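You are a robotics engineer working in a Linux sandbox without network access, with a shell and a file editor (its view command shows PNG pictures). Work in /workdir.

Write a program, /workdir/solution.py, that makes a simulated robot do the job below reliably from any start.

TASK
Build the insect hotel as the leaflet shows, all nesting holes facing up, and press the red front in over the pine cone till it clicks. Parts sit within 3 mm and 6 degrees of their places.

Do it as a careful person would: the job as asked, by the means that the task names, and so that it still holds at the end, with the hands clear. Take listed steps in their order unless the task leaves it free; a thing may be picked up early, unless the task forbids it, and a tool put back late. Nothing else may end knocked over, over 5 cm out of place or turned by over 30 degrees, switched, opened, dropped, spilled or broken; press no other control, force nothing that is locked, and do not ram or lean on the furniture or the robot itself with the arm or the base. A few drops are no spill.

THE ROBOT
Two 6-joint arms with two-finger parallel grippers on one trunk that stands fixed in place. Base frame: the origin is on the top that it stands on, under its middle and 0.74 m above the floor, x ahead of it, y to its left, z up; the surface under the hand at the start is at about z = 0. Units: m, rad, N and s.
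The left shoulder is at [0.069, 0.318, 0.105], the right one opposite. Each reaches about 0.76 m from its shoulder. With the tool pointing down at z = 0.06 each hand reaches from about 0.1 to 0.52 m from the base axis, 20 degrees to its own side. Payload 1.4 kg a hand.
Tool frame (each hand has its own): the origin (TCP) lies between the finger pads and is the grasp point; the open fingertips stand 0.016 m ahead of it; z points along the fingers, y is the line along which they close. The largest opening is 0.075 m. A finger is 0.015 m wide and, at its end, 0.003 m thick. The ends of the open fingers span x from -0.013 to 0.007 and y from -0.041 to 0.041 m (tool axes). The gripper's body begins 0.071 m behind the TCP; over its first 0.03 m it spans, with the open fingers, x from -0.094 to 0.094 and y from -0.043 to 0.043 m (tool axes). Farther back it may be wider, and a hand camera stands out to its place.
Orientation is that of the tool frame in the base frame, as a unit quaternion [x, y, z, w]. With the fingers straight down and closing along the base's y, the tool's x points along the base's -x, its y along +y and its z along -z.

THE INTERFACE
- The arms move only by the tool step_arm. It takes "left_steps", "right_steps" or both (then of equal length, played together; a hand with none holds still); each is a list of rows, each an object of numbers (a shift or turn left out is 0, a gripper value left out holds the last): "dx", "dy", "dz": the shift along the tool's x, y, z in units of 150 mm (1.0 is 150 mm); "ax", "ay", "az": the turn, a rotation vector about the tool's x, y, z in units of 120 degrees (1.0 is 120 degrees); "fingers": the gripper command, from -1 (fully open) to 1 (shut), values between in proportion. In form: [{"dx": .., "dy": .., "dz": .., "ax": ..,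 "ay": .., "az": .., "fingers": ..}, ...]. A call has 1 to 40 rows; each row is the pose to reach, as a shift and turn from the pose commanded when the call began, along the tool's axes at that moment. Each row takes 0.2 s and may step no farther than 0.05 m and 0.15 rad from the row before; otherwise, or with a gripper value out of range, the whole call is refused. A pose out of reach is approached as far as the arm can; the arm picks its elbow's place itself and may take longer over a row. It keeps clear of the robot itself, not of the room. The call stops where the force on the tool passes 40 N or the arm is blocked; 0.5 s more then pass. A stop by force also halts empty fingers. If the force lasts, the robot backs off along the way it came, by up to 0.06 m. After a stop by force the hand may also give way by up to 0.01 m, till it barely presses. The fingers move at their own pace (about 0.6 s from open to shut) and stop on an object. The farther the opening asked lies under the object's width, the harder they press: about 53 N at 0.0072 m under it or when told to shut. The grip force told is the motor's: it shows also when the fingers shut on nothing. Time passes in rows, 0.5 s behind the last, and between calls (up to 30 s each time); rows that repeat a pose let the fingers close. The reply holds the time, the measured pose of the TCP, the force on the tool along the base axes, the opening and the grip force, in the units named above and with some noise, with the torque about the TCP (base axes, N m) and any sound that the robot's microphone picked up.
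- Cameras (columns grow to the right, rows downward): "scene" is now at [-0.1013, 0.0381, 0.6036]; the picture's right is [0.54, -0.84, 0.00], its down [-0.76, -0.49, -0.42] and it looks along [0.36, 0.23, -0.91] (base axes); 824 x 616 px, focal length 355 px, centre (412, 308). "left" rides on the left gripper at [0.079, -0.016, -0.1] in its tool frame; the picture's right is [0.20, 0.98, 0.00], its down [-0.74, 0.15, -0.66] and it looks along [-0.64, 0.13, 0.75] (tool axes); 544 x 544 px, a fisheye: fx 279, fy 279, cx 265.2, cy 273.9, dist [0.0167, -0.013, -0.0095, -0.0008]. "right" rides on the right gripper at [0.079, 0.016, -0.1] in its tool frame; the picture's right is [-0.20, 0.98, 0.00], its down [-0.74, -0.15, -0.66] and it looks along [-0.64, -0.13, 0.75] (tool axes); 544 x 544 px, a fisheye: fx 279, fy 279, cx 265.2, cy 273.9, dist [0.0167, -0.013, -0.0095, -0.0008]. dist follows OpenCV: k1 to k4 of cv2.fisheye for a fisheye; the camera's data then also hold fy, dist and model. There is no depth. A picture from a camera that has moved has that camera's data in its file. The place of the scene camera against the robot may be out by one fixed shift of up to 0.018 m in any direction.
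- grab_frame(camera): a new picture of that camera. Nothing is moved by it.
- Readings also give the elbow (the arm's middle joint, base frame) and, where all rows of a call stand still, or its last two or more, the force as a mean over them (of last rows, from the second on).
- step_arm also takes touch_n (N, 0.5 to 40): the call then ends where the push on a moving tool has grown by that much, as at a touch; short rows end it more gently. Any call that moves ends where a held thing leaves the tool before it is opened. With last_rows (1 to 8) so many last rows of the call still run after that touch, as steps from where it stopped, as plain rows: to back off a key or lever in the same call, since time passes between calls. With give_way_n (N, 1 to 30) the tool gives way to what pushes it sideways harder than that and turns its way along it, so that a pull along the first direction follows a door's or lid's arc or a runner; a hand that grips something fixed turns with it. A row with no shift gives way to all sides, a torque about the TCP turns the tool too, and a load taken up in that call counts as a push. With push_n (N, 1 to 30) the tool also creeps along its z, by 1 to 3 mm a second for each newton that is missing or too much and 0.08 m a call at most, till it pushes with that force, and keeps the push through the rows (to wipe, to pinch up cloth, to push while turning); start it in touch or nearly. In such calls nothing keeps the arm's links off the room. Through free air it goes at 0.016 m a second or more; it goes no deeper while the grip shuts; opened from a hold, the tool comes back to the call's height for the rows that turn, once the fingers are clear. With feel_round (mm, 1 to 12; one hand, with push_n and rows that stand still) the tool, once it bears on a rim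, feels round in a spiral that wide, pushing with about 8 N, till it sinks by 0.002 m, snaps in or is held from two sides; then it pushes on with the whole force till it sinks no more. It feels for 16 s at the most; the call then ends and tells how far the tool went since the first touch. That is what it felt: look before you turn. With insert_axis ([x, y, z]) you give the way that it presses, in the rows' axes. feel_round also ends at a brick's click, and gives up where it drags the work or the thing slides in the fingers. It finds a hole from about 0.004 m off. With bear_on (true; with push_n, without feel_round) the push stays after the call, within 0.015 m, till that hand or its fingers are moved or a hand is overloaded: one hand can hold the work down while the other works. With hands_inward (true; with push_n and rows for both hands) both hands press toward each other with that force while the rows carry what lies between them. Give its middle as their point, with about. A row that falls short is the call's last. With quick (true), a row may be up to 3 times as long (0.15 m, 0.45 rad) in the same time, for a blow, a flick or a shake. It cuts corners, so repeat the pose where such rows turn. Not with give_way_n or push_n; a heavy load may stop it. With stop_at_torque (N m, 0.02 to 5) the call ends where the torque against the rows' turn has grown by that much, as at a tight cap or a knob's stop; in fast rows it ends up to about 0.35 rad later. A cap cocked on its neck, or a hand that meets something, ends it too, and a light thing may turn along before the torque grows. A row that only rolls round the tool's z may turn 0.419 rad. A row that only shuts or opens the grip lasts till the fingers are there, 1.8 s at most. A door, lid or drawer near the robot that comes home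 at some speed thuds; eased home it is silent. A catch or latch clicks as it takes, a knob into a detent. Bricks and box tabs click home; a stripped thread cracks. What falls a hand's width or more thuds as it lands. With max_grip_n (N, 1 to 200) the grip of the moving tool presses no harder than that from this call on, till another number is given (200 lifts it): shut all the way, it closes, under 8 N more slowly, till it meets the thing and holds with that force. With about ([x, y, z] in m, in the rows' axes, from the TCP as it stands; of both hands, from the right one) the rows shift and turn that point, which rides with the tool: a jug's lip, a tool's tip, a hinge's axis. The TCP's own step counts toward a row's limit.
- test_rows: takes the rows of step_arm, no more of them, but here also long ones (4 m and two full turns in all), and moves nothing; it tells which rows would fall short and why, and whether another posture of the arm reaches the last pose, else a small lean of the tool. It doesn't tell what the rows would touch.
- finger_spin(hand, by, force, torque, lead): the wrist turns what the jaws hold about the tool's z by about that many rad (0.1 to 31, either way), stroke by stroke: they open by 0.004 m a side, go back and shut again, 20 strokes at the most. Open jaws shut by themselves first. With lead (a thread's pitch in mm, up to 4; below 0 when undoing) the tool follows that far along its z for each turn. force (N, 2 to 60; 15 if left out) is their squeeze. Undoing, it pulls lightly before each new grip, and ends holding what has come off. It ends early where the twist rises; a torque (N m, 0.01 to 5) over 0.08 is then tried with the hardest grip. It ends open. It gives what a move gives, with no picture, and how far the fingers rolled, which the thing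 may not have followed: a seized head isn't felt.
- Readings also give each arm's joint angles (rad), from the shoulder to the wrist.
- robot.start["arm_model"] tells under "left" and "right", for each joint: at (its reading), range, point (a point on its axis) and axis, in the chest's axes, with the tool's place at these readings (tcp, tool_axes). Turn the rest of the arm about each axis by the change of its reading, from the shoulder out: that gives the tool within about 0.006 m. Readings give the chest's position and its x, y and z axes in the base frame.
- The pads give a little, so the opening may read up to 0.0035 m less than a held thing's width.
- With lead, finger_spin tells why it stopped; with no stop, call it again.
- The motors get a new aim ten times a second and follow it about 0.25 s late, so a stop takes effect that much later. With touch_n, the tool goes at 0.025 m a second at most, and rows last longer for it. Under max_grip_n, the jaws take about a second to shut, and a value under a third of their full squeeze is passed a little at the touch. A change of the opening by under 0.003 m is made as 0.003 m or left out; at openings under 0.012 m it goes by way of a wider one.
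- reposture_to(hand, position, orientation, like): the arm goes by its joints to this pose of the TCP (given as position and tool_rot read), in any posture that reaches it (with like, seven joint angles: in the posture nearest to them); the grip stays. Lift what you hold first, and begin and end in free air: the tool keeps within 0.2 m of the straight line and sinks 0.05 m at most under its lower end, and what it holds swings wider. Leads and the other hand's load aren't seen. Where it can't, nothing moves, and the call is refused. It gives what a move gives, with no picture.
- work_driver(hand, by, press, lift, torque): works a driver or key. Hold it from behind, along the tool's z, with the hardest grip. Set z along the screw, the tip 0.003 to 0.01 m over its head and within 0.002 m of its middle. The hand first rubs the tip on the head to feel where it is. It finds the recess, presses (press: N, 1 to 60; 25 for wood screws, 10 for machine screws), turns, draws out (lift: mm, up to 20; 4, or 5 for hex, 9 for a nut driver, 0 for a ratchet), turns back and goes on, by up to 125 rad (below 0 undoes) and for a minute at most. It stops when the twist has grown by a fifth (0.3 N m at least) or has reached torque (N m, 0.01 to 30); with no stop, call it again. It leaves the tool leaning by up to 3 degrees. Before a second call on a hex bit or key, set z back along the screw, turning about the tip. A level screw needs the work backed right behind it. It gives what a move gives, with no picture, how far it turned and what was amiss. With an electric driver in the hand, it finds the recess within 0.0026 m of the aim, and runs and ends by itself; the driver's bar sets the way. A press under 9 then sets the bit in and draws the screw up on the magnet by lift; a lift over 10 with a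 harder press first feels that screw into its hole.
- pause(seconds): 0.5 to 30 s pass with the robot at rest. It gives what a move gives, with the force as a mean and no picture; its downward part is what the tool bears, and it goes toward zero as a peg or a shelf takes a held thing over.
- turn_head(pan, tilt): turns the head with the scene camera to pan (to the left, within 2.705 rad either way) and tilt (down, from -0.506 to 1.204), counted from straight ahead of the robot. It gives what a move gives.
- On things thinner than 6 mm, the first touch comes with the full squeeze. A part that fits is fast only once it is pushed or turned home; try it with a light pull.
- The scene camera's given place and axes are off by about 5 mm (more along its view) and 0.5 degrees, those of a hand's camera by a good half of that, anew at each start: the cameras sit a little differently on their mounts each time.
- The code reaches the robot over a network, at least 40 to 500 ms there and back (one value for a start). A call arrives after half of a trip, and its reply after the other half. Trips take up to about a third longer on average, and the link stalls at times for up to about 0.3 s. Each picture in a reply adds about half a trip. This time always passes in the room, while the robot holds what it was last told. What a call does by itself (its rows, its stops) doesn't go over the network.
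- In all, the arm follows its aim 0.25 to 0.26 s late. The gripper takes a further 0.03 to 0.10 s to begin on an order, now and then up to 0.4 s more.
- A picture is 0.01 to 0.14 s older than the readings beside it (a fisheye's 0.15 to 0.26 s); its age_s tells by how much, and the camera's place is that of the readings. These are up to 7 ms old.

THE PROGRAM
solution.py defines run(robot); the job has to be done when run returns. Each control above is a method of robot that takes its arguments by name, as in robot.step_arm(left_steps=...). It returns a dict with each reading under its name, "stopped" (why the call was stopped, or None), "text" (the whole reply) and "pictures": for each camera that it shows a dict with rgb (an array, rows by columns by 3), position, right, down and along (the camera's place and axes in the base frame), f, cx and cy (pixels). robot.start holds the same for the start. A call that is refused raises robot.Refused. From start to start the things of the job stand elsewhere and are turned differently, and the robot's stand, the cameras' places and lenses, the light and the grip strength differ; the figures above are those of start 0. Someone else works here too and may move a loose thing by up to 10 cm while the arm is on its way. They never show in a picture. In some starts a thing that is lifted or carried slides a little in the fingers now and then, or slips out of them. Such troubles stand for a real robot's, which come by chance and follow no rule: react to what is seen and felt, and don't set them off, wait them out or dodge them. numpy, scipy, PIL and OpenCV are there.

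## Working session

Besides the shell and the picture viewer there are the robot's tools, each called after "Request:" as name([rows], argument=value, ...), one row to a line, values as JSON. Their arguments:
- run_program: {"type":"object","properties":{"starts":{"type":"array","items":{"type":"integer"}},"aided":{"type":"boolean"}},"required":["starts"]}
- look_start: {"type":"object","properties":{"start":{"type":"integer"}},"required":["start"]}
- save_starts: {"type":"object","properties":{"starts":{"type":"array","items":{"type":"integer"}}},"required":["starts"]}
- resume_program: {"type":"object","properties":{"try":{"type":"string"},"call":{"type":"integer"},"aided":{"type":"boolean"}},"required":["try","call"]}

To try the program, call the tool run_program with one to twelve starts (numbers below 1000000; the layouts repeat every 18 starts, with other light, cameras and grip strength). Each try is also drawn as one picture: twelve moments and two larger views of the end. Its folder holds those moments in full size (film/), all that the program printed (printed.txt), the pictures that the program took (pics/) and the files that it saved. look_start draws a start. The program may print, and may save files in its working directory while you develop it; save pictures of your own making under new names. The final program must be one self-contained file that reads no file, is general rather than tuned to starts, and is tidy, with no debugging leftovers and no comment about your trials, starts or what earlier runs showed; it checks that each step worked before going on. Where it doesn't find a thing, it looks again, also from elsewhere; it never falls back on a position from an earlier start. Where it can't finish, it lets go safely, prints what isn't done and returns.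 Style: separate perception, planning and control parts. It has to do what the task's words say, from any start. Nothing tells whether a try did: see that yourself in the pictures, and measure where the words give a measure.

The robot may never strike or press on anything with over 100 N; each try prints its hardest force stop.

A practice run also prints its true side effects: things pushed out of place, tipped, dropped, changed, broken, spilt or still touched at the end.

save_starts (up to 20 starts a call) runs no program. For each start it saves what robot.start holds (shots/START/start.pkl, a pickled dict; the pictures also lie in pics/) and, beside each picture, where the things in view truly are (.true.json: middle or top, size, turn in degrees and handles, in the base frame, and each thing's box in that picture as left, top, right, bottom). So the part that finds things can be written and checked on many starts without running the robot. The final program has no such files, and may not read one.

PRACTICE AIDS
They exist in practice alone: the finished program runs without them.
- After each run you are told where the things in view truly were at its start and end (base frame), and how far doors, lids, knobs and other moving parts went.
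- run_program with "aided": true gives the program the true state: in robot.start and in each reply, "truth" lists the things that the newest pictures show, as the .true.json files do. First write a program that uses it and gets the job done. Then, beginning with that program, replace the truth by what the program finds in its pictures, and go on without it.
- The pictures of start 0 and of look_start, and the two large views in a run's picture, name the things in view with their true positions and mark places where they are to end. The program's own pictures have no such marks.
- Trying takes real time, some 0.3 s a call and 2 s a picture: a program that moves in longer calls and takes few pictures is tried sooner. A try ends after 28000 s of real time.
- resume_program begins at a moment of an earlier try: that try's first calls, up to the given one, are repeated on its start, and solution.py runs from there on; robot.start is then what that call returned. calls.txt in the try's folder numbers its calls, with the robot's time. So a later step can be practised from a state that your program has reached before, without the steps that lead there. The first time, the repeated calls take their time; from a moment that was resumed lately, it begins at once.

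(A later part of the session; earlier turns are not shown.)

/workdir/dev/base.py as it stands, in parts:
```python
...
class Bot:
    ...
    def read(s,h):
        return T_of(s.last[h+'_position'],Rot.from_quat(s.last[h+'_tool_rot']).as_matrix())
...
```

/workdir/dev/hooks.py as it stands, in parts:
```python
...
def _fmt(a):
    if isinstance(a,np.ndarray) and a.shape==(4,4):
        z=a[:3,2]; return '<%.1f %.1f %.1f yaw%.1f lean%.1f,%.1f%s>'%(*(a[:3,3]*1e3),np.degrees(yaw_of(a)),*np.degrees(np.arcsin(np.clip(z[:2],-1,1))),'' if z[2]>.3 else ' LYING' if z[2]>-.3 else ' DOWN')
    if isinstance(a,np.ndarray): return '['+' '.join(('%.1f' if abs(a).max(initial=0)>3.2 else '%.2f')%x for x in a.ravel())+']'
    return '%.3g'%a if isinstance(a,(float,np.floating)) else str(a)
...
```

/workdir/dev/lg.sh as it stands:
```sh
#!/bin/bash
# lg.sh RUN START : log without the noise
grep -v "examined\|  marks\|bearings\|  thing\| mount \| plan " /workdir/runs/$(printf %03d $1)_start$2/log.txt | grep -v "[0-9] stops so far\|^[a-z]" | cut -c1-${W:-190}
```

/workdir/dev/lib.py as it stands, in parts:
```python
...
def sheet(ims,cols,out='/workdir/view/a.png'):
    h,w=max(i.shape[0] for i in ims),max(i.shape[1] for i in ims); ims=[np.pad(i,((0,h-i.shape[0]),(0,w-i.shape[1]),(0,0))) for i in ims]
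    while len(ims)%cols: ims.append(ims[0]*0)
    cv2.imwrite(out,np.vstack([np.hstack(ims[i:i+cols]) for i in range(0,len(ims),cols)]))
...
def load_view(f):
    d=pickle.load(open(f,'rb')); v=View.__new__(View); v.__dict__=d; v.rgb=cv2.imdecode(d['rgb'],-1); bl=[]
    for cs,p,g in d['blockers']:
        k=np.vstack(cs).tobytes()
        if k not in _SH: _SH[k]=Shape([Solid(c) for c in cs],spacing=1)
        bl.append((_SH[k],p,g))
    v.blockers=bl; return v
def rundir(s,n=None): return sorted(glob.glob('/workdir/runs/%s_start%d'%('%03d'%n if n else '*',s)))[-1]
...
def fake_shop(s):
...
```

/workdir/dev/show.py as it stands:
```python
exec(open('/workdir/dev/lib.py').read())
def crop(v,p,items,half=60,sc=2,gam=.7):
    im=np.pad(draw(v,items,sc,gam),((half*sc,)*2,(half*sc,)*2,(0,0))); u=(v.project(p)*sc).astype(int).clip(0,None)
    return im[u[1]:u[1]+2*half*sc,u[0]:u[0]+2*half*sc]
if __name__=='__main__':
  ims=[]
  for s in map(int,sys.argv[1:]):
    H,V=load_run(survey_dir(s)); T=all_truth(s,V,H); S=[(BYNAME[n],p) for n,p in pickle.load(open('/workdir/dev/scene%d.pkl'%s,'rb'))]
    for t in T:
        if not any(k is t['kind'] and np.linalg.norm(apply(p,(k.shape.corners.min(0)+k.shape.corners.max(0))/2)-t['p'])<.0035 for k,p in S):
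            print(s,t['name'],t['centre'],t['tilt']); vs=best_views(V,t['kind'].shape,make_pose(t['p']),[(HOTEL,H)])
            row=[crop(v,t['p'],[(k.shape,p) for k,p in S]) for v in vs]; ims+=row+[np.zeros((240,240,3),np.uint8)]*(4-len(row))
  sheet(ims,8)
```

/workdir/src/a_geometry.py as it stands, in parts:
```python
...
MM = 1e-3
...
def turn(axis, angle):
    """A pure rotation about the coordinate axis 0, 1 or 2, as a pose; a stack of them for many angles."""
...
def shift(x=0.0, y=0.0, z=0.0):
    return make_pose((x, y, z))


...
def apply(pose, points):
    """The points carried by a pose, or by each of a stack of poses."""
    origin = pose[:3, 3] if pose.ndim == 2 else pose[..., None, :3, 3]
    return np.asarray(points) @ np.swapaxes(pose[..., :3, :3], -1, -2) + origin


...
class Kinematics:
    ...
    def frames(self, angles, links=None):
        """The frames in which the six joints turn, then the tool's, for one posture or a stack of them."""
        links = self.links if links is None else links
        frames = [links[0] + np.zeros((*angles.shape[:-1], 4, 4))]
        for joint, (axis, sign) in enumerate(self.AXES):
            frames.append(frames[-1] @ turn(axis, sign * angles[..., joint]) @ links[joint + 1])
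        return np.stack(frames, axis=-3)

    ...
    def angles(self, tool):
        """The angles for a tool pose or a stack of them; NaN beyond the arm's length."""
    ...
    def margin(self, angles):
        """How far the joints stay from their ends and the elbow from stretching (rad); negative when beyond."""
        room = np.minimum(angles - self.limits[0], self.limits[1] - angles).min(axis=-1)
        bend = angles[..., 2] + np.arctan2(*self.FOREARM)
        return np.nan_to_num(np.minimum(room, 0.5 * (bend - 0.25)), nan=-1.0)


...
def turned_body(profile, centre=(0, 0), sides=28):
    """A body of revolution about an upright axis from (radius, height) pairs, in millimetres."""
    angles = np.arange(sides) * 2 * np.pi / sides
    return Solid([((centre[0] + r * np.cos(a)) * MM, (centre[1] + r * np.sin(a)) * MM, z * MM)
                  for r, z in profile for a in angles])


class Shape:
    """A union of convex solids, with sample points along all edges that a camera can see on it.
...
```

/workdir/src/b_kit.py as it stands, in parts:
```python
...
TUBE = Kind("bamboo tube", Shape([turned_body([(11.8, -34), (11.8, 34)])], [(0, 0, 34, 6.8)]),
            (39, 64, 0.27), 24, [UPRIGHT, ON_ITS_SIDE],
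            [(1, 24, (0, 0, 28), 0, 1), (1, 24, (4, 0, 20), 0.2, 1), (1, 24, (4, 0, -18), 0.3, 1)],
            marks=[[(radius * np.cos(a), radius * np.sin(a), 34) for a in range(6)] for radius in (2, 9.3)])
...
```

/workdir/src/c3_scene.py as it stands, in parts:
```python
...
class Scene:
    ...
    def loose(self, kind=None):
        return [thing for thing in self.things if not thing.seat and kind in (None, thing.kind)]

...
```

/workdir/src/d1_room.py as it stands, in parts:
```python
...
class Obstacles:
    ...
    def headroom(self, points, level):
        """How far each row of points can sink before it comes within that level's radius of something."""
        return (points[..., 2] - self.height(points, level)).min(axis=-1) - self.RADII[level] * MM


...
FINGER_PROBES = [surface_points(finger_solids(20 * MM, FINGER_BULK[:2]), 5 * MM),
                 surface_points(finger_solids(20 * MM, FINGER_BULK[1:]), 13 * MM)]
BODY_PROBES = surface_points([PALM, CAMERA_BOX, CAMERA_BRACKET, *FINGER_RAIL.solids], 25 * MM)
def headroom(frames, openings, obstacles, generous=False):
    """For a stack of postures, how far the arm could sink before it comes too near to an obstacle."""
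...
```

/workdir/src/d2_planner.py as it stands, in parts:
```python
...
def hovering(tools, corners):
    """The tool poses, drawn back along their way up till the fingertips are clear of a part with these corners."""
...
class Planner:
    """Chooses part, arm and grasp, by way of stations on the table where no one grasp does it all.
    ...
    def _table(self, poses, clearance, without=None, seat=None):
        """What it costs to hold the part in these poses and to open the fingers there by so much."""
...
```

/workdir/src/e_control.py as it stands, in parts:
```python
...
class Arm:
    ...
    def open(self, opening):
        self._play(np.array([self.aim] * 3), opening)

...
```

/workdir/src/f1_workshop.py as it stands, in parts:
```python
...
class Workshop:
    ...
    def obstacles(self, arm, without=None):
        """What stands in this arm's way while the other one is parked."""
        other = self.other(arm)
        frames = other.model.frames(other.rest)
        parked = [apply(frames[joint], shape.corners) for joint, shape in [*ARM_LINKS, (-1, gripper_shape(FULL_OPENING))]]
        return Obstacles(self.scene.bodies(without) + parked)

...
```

```bash
cd /workdir; dev/lg.sh 13 17 | awk '$1>=377 && $1<=385 || $1>=416 && $1<=447' | grep -v "in hand" | cut -c1-5,11-120; dev/lg.sh 13 14 | awk '$1>=186 && $1<=198' | cut -c1-5,11-120
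```

```text
 377 hotel 0.772 532 [0.12 0.05 0.22 0.04 -1.76 1.82] 79
 380   start [-0.07 -0.05 0.07] room 4.21
 381   step [-0.5 -2.9 57.5] [-0.8 -7.8 56.0] [7.8 -6.7 1.2]
 382   step [-0.5 -2.8 48.6] [-0.8 -7.8 48.0] [11.2 -4.0 1.1]
 383   step [-0.8 -1.0 48.8] [-10.7 2.1 48.0] [-2.1 -28.8 0.6]
 384   step [-1.9 -0.9 47.2] [-8.6 0.0 44.0] [-9.7 -32.0 1.1]
 385   reached [-0.2 -1.3 38.6] [-2.2 -2.1 36.0] [0.9 -12.7 3.1] [-0.6, 1.2, -0.6]
 416 hotel 0.716 516 [0.8 0.5 0.5 4.6 -0.1 -0.6] 88
 420   start [0.07 0.46 1.10] room 0.832
 421   step [-1.0 1.6 57.7] [-0.7 7.5 56.0] [-8.5 -1.6 4.4]
 422   step [-1.1 2.0 56.4] [-0.7 7.6 48.0] [-8.8 -6.1 2.3]
 423   step [-1.2 1.2 55.8] [-10.6 -2.3 48.0] [16.7 -35.3 1.5]
 424   step [-1.2 2.4 57.8] [-8.5 -0.2 44.0] [26.6 -37.4 2.5]
 425   reached [-0.4 1.8 57.6] [-2.1 2.0 36.0] [23.4 -34.1 -0.1] [0.1, 0.1, 6.8]
 428 hotel 0.707 553 [2.2 1.4 1.5 5.3 -1.9 10.5] 89
 431   start [-0.05 -0.06 0.23] room 0.483
 432   step [-1.2 1.7 59.0] [-0.9 7.5 56.0] [-9.5 -1.1 -1.5]
 433   step [-1.3 1.9 55.7] [-0.8 7.5 48.0] [-11.9 -6.5 -2.0]
 434   step [-1.1 0.6 54.9] [-10.7 -2.4 48.0] [13.3 -35.6 0.9]
 435   step [-1.6 1.8 56.8] [-8.6 -0.3 44.0] [28.7 -43.9 3.0]
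 436   reached [-0.7 1.3 56.5] [-2.2 1.9 36.0] [24.0 -37.0 0.4] [-2.5, -1.5, 4.6]
 439 hotel 0.736 577 [2.0 1.0 1.1 4.6 -2.0 10.7] 90
 442   start [0.29 0.34 -0.19] room 0.418
 443   step [-1.3 2.3 58.5] [-0.9 7.5 56.0] [-8.7 -5.4 -2.2]
 444   step [-1.0 2.2 50.6] [-0.9 7.6 48.0] [-12.2 -2.7 -2.0]
 445   step [-1.7 0.7 49.5] [-10.7 -2.4 48.0] [10.1 -28.6 -3.6]
 446   step [-2.1 1.1 47.8] [-8.6 -0.3 44.0] [16.9 -27.4 -4.8]
 447   reached [-0.9 1.7 40.1] [-2.2 1.9 36.0] [7.0 -14.2 -5.3] [-0.7, -0.2, -1.7]
 186 at grasp [0.80 -1.07 1.34] TRUE-believed [-1.44 0.98 -1.09] tilt 0 []
 187 shut 48.8 49 [0.9 -0.6 0.3 9.4 -4.6 -2.8]
 189 in hand 0.761 257 [0.1 -0.1 -0.0 -10.8 1.8 10.1] 54
 191 in hand 0.637 257 [0.02 -0.11 -0.08 2.00 -3.08 -1.31] 55
 191 hotel 0.844 394 [1.0 -1.0 0.2 -1.0 -4.3 -4.5] 55
 195   start [-0.97 0.93 -0.27] room -3.02
 196   step [2.1 -2.4 49.1] [2.8 -3.0 48.5] [0.15 2.34 1.89]
 197   step [-5.5 5.1 51.1] [-7.1 7.1 48.5] [2.18 -1.72 0.13]
 198   reached [-4.2 6.3 52.0] [-5.1 5.1 38.0] [15.7 -11.9 -6.4] [0.0, -1.1, 1.2]
```

```bash
cd /workdir && cat > dev/t.py <<'E'
exec(open('/workdir/dev/show.py').read().split("if __name__")[0])
ims=[]
base=Shape([turned_body([(36,0),(36,60)])],spacing=4*MM)
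sh=Shape([turned_body([(36,-45),(36,45)])],spacing=4*MM)
for s,n in ((3,13),(13,13),(14,13)):
    d=rundir(s,n); V=[load_view(f) for f in sorted(glob.glob(d+'/views/*'))]
    k=0
    for v in V:
        if v.cam=='scene':
            F=v.blockers[1][1]; B=shift(*(F@shift(-.02))[:2,3])
            if k in (0,2,4,6): ims.append(crop(v,F[:3,3]-[0,0,.03],[(base,B),(sh,F@turn(0,np.pi/2))],62,3,.5))
            k+=1
sheet(ims,4)
E
python dev/t.py
```

```text
(no output)
```

View /workdir/view/a.png

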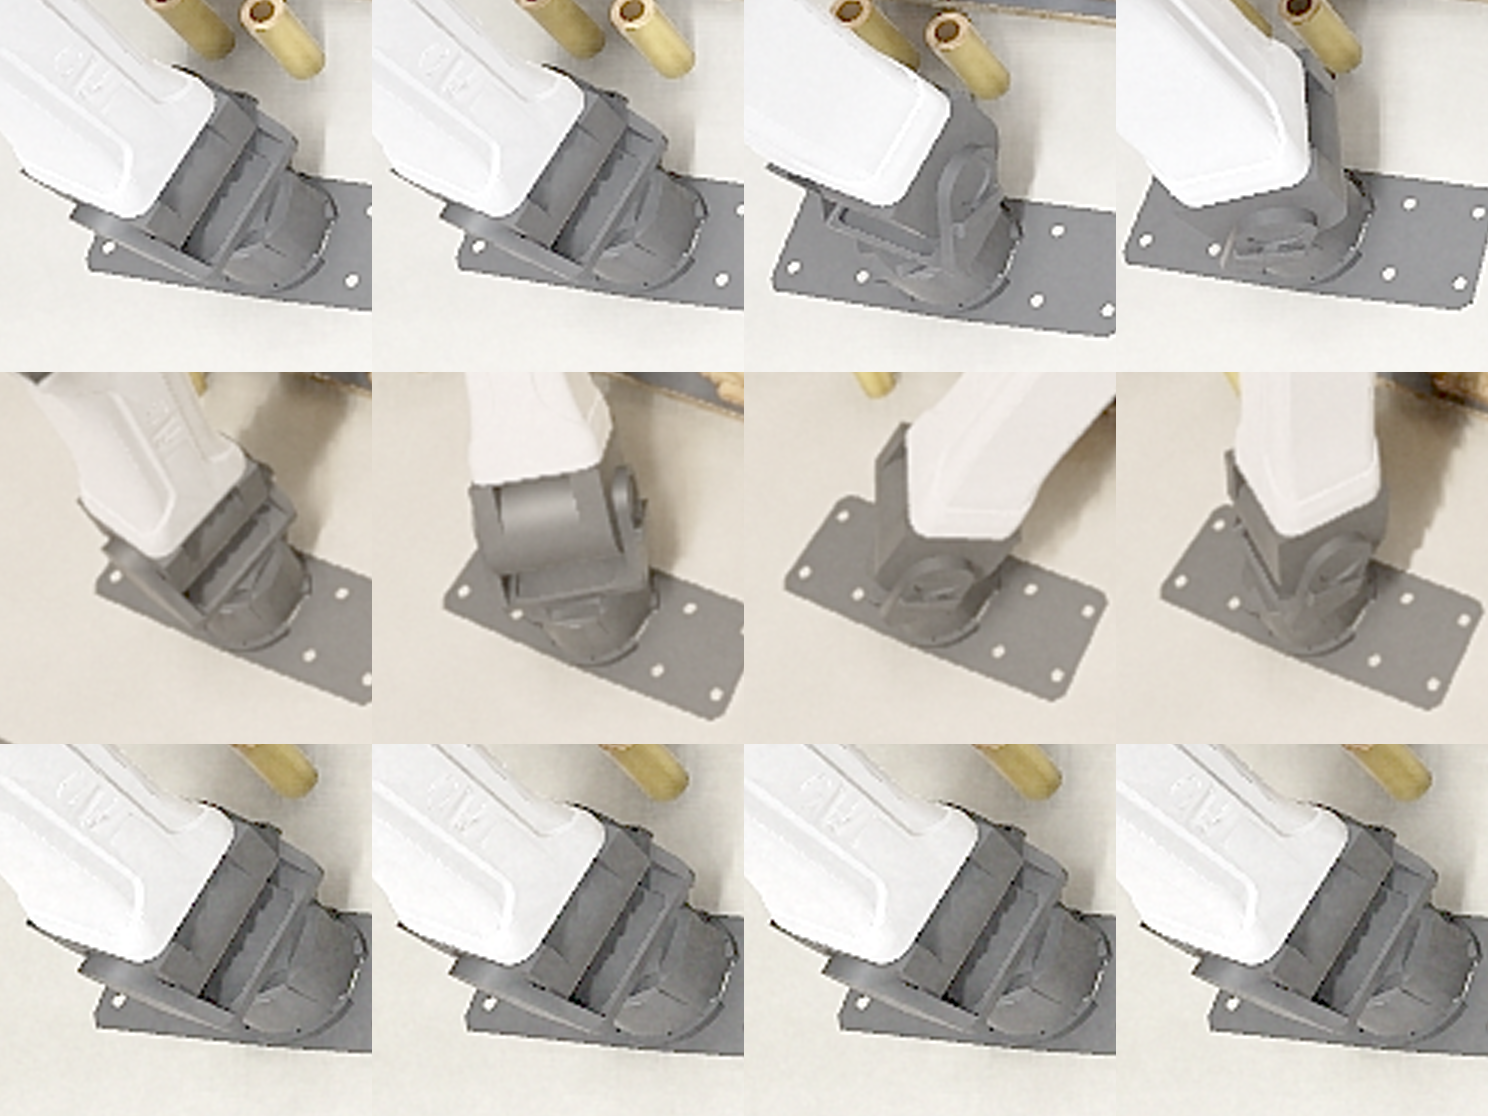

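```bash
cd /workdir && cat > dev/why.py <<'E'
exec(open('/workdir/dev/lib.py').read())
for s in map(int,sys.argv[1:]):
    shop=fake_shop(s); sc=shop.scene
    for th in sc.things:
        P=Planner(sc,shop.arms,shop.obstacles,th.kind); k=th.kind
        c=P._table(th.pose[None],.008,th)
        if np.isfinite(c).sum()<2:
            print(s,k.name,_fmt(th.pose),np.isfinite(c).sum())
            tools=(th.pose@k.symmetries[:,None]@k.grasps).reshape(-1,4,4); W=np.tile(k.widths,len(k.symmetries))
            ok=(tools[:,2,2]<-.3)&(abs(tools[:,2,1])<.55); tools=tools[ok]; W=W[ok]
            for arm in shop.arms:
                q=arm.model.angles(tools); m=arm.kinematics.margin(q); q2=arm.model.angles(hovering(tools,apply(th.pose,k.shape.corners))); m2=arm.kinematics.margin(q2)
                ob=shop.obstacles(arm,th); F=arm.model.frames(np.nan_to_num(q)); h=headroom(F,W+.008,ob); hb=ob.headroom(apply(tools,BODY_PROBES),2)
                sco=np.minimum(np.minimum(m,m2)-.04,h*10)
                for i in np.argsort(-sco)[:1]:
                    if sco[i]>-.3: print('   ',arm.hand,'q',q[i],'m %.2f %.2f h %.1f body %.1f'%(m[i],m2[i],h[i]*1e3,hb[i]*1e3),_fmt(tools[i]))
E
python dev/why.py 0 1 5 7 8 9 10 11 15
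```

```text
0 bamboo tube <375.5 715.7 11.8 yaw84.4 lean0.9,89.1 LYING> 0
    left q [ 0.9   0.87 -0.54 -0.76 -0.31 -0.59] m 0.27 0.21 h -0.3 body 16.3 <375.8 738.8 18.3 yaw-90.9 lean0.5,30.1 DOWN>
1 bamboo tube <531.6 523.9 12.1 yaw-4.2 lean89.8,0.1 LYING> 0
    left q [ 0.51  0.67 -0.17 -0.97  0.25  0.45] m 0.46 0.40 h -4.1 body 2.4 <508.8 523.9 14.5 yaw-179.8 lean30.2,0.1 DOWN>
5 bamboo tube <165.1 315.4 11.7 yaw174.1 lean-89.9,0.1 LYING> 0
    left q [ 0.07  0.12  0.8  -0.39 -0.04  0.06] m 0.36 0.22 h -8.4 body -8.2 <148.3 315.4 23.2 yaw179.9 lean-30.1,0.1 DOWN>
7 bamboo tube <535.7 557.0 12.1 yaw-179.8 lean88.4,1.6 LYING> 0
    left q [ 0.59  0.64 -0.04 -1.21  0.35  0.45] m 0.52 0.47 h -10.7 body -10.7 <511.8 556.4 13.6 yaw-178.4 lean39.9,1.1 DOWN>
7 bamboo tube <277.0 662.9 11.8 yaw-45.7 lean-3.2,86.8 LYING> 1
    left q [ 1.11  0.93 -0.67 -0.25  0.   -0.51] m 0.20 0.08 h 2.7 body 28.8 <275.5 689.9 19.7 yaw-86.8 lean0.0,-0.0 DOWN>
8 bamboo tube <160.6 235.7 12.0 yaw-68.4 lean-87.5,2.5 LYING> 0
    left q [-0.41 -0.27  0.94 -0.51  0.06 -0.36] m 0.48 0.34 h -26.2 body -26.2 <141.0 236.5 24.0 yaw177.5 lean-10.0,0.4 DOWN>
9 drilled block <156.9 196.4 11.7 yaw71.8 lean-71.8,18.2 LYING> 0
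    left q [-0.69 -0.17  0.87 -0.54  0.06 -0.37] m 0.50 0.37 h -26.4 body -26.4 <138.3 202.5 23.8 yaw161.8 lean-9.4,3.2 DOWN>
10 bamboo tube <170.3 285.5 11.1 yaw25.6 lean-87.6,-2.4 LYING> 0
    left q [ 0.11  0.14  0.83 -0.41  0.19  0.19] m 0.38 0.22 h -12.0 body -12.0 <145.3 286.3 18.3 yaw174.0 lean-29.3,-14.2 DOWN>
11 bamboo tube <160.9 350.5 11.7 yaw-174.4 lean-89.7,0.3 LYING> 0
    left q [ 0.84 -0.06  0.86 -0.39  0.34  0.92] m 0.36 0.23 h -0.7 body 0.8 <140.0 356.6 22.2 yaw179.7 lean-0.3,-30.0 DOWN>
11 bamboo tube <522.2 385.8 23.1 yaw53.9 lean70.1,0.5> 0
    left q [ 0.14  0.44  0.2  -1.17 -0.1   0.14] m 0.64 0.57 h -12.2 body -12.2 <501.8 385.0 19.6 yaw178.7 lean29.5,9.7 DOWN>
15 nesting brick <172.9 -283.5 34.2 yaw-179.4 lean0.5,0.0> 1
    right q [-0.95  0.21  0.84 -0.27 -0.45  0.43] m 0.23 0.04 h 4.7 body 4.7 <173.3 -304.9 56.1 yaw90.0 lean-0.8,50.0 DOWN>
15 bamboo tube <174.3 315.5 12.0 yaw-0.6 lean-83.8,-6.2 LYING> 0
    left q [ 0.13 -0.07  0.89 -0.47 -0.01  0.02] m 0.43 0.27 h -18.4 body -18.4 <148.2 312.7 19.9 yaw-173.8 lean-19.9,-2.1 DOWN>
```

```bash
cd /workdir && cat > dev/t.py <<'E'
exec(open('/workdir/dev/lib.py').read())
for s in (1,7,11):
    shop=fake_shop(s); sc=shop.scene; arm=shop.arms[0]
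    th=max(sc.loose(TUBE),key=lambda t:t.pose[0,3]); k=th.kind
    print([(t.kind.name[:6],_fmt(t.position*1e3)) for t in sc.things if np.linalg.norm(t.position-th.position)<.2])
    tools=(th.pose@k.symmetries[:,None]@k.grasps).reshape(-1,4,4)
    tools=tools[(tools[:,2,2]<-.6)&(abs(tools[:,2,1])<.14)&(tools[:,0,0]<0)&(tools[:,0,2]>-.1)&(tools[:,0,3]<th.pose[0,3])]
    ob=shop.obstacles(arm,th)
    for T in tools:
        print(_fmt(T),'body %.1f'%(1e3*ob.headroom(apply(T,BODY_PROBES),2)),[round(1e3*ob.headroom(apply(T,p+np.sign(p[:,1:2])*[0,.006,0]),l),1) for l,p in enumerate(FINGER_PROBES)])
E
python dev/t.py | sed 's/np.float64//g'
```

```text
[('red fr', '[409.3 519.6 16.4]'), ('bamboo', '[531.6 523.9 12.1]'), ('pine c', '[443.5 356.2 31.8]')]
<512.6 523.9 16.1 yaw-179.9 lean0.2,-0.0 DOWN> body -138.7 [(-12.8), (-111.7)]
<511.2 523.9 15.8 yaw-179.8 lean10.2,0.0 DOWN> body -102.5 [(-2.3), (-58.0)]
<509.9 523.9 15.2 yaw-179.8 lean20.2,0.0 DOWN> body -48.6 [(-3.4), (-24.5)]
<508.8 523.9 14.5 yaw-179.8 lean30.2,0.1 DOWN> body 2.4 [(-4.1), (12.2)]
<507.7 523.9 13.5 yaw-179.8 lean40.2,0.1 DOWN> body -11.2 [(-4.5), (1.9)]
<506.9 523.9 12.4 yaw-179.8 lean50.2,0.1 DOWN> body -34.2 [(-4.6), (-1.6)]
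[('red fr', '[409.4 519.8 15.8]'), ('bamboo', '[535.7 557.0 12.1]'), ('pine c', '[457.4 395.2 32.0]')]
<516.7 556.5 16.1 yaw-178.4 lean-0.0,-0.0 DOWN> body -158.9 [(-18.1), (-111.9)]
<515.3 556.5 15.8 yaw-178.4 lean10.0,0.3 DOWN> body -122.7 [(-7.1), (-77.1)]
<514.0 556.4 15.3 yaw-178.4 lean19.9,0.6 DOWN> body -68.8 [(-3.3), (-26.8)]
<512.8 556.4 14.6 yaw-178.4 lean29.9,0.8 DOWN> body -17.7 [(-4.0), (17.2)]
<511.8 556.4 13.6 yaw-178.4 lean39.9,1.1 DOWN> body -10.7 [(-4.5), (8.3)]
<510.9 556.3 12.5 yaw-178.4 lean49.9,1.3 DOWN> body -33.6 [(-4.5), (3.8)]
[('red fr', '[416.9 510.0 15.4]'), ('reed b', '[384.6 290.4 46.0]'), ('bamboo', '[522.2 385.8 23.1]'), ('bamboo', '[341.7 352.2 45.9]'), ('pine c', '[457.7 295.2 32.1]')]
<505.6 386.0 21.2 yaw178.7 lean-0.1,-5.1 DOWN> body -140.2 [(2.9), (-90.6)]
<504.3 386.0 20.9 yaw179.6 lean9.9,-5.2 DOWN> body -84.0 [(1.5), (-55.8)]
<503.0 386.0 20.4 yaw-179.4 lean19.9,-5.2 DOWN> body -50.2 [(0.5), (-3.4)]
<501.8 386.0 19.7 yaw-178.3 lean29.9,-5.0 DOWN> body -35.2 [(-0.3), (8.9)]
<500.7 385.9 18.7 yaw-177.0 lean39.9,-4.7 DOWN> body -61.2 [(-0.7), (5.7)]
<499.9 385.8 17.6 yaw-175.2 lean49.8,-4.2 DOWN> body -87.6 [(-0.8), (2.2)]
```

```bash
cd /workdir && wc -l src/*.py dev/*.py
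```

```text
   277 src/a_geometry.py
   255 src/b_kit.py
   211 src/c1_view.py
    79 src/c2_calibration.py
   114 src/c3_scene.py
   150 src/c4_finder.py
   116 src/d1_room.py
   127 src/d2_planner.py
   127 src/e_control.py
   244 src/f1_workshop.py
   179 src/f2_builder.py
    69 dev/ba.py
    52 dev/base.py
    18 dev/cal0.py
    28 dev/cal1.py
    26 dev/cal2.py
    16 dev/det.py
    17 dev/e1.py
    24 dev/e2.py
    17 dev/e3.py
    20 dev/e4.py
    39 dev/fing.py
    43 dev/geo.py
    63 dev/geo2.py
    43 dev/hooks.py
    17 dev/k0.py
    31 dev/kin.py
    56 dev/lib.py
     6 dev/ls_truth.py
    85 dev/mock.py
    20 dev/orth.py
    14 dev/plan.py
    10 dev/pp.py
    11 dev/sheet.py
    13 dev/show.py
    10 dev/t.py
    36 dev/truecam.py
    16 dev/why.py
     1 dev/x1.py
    16 dev/x2.py
  2696 total
```

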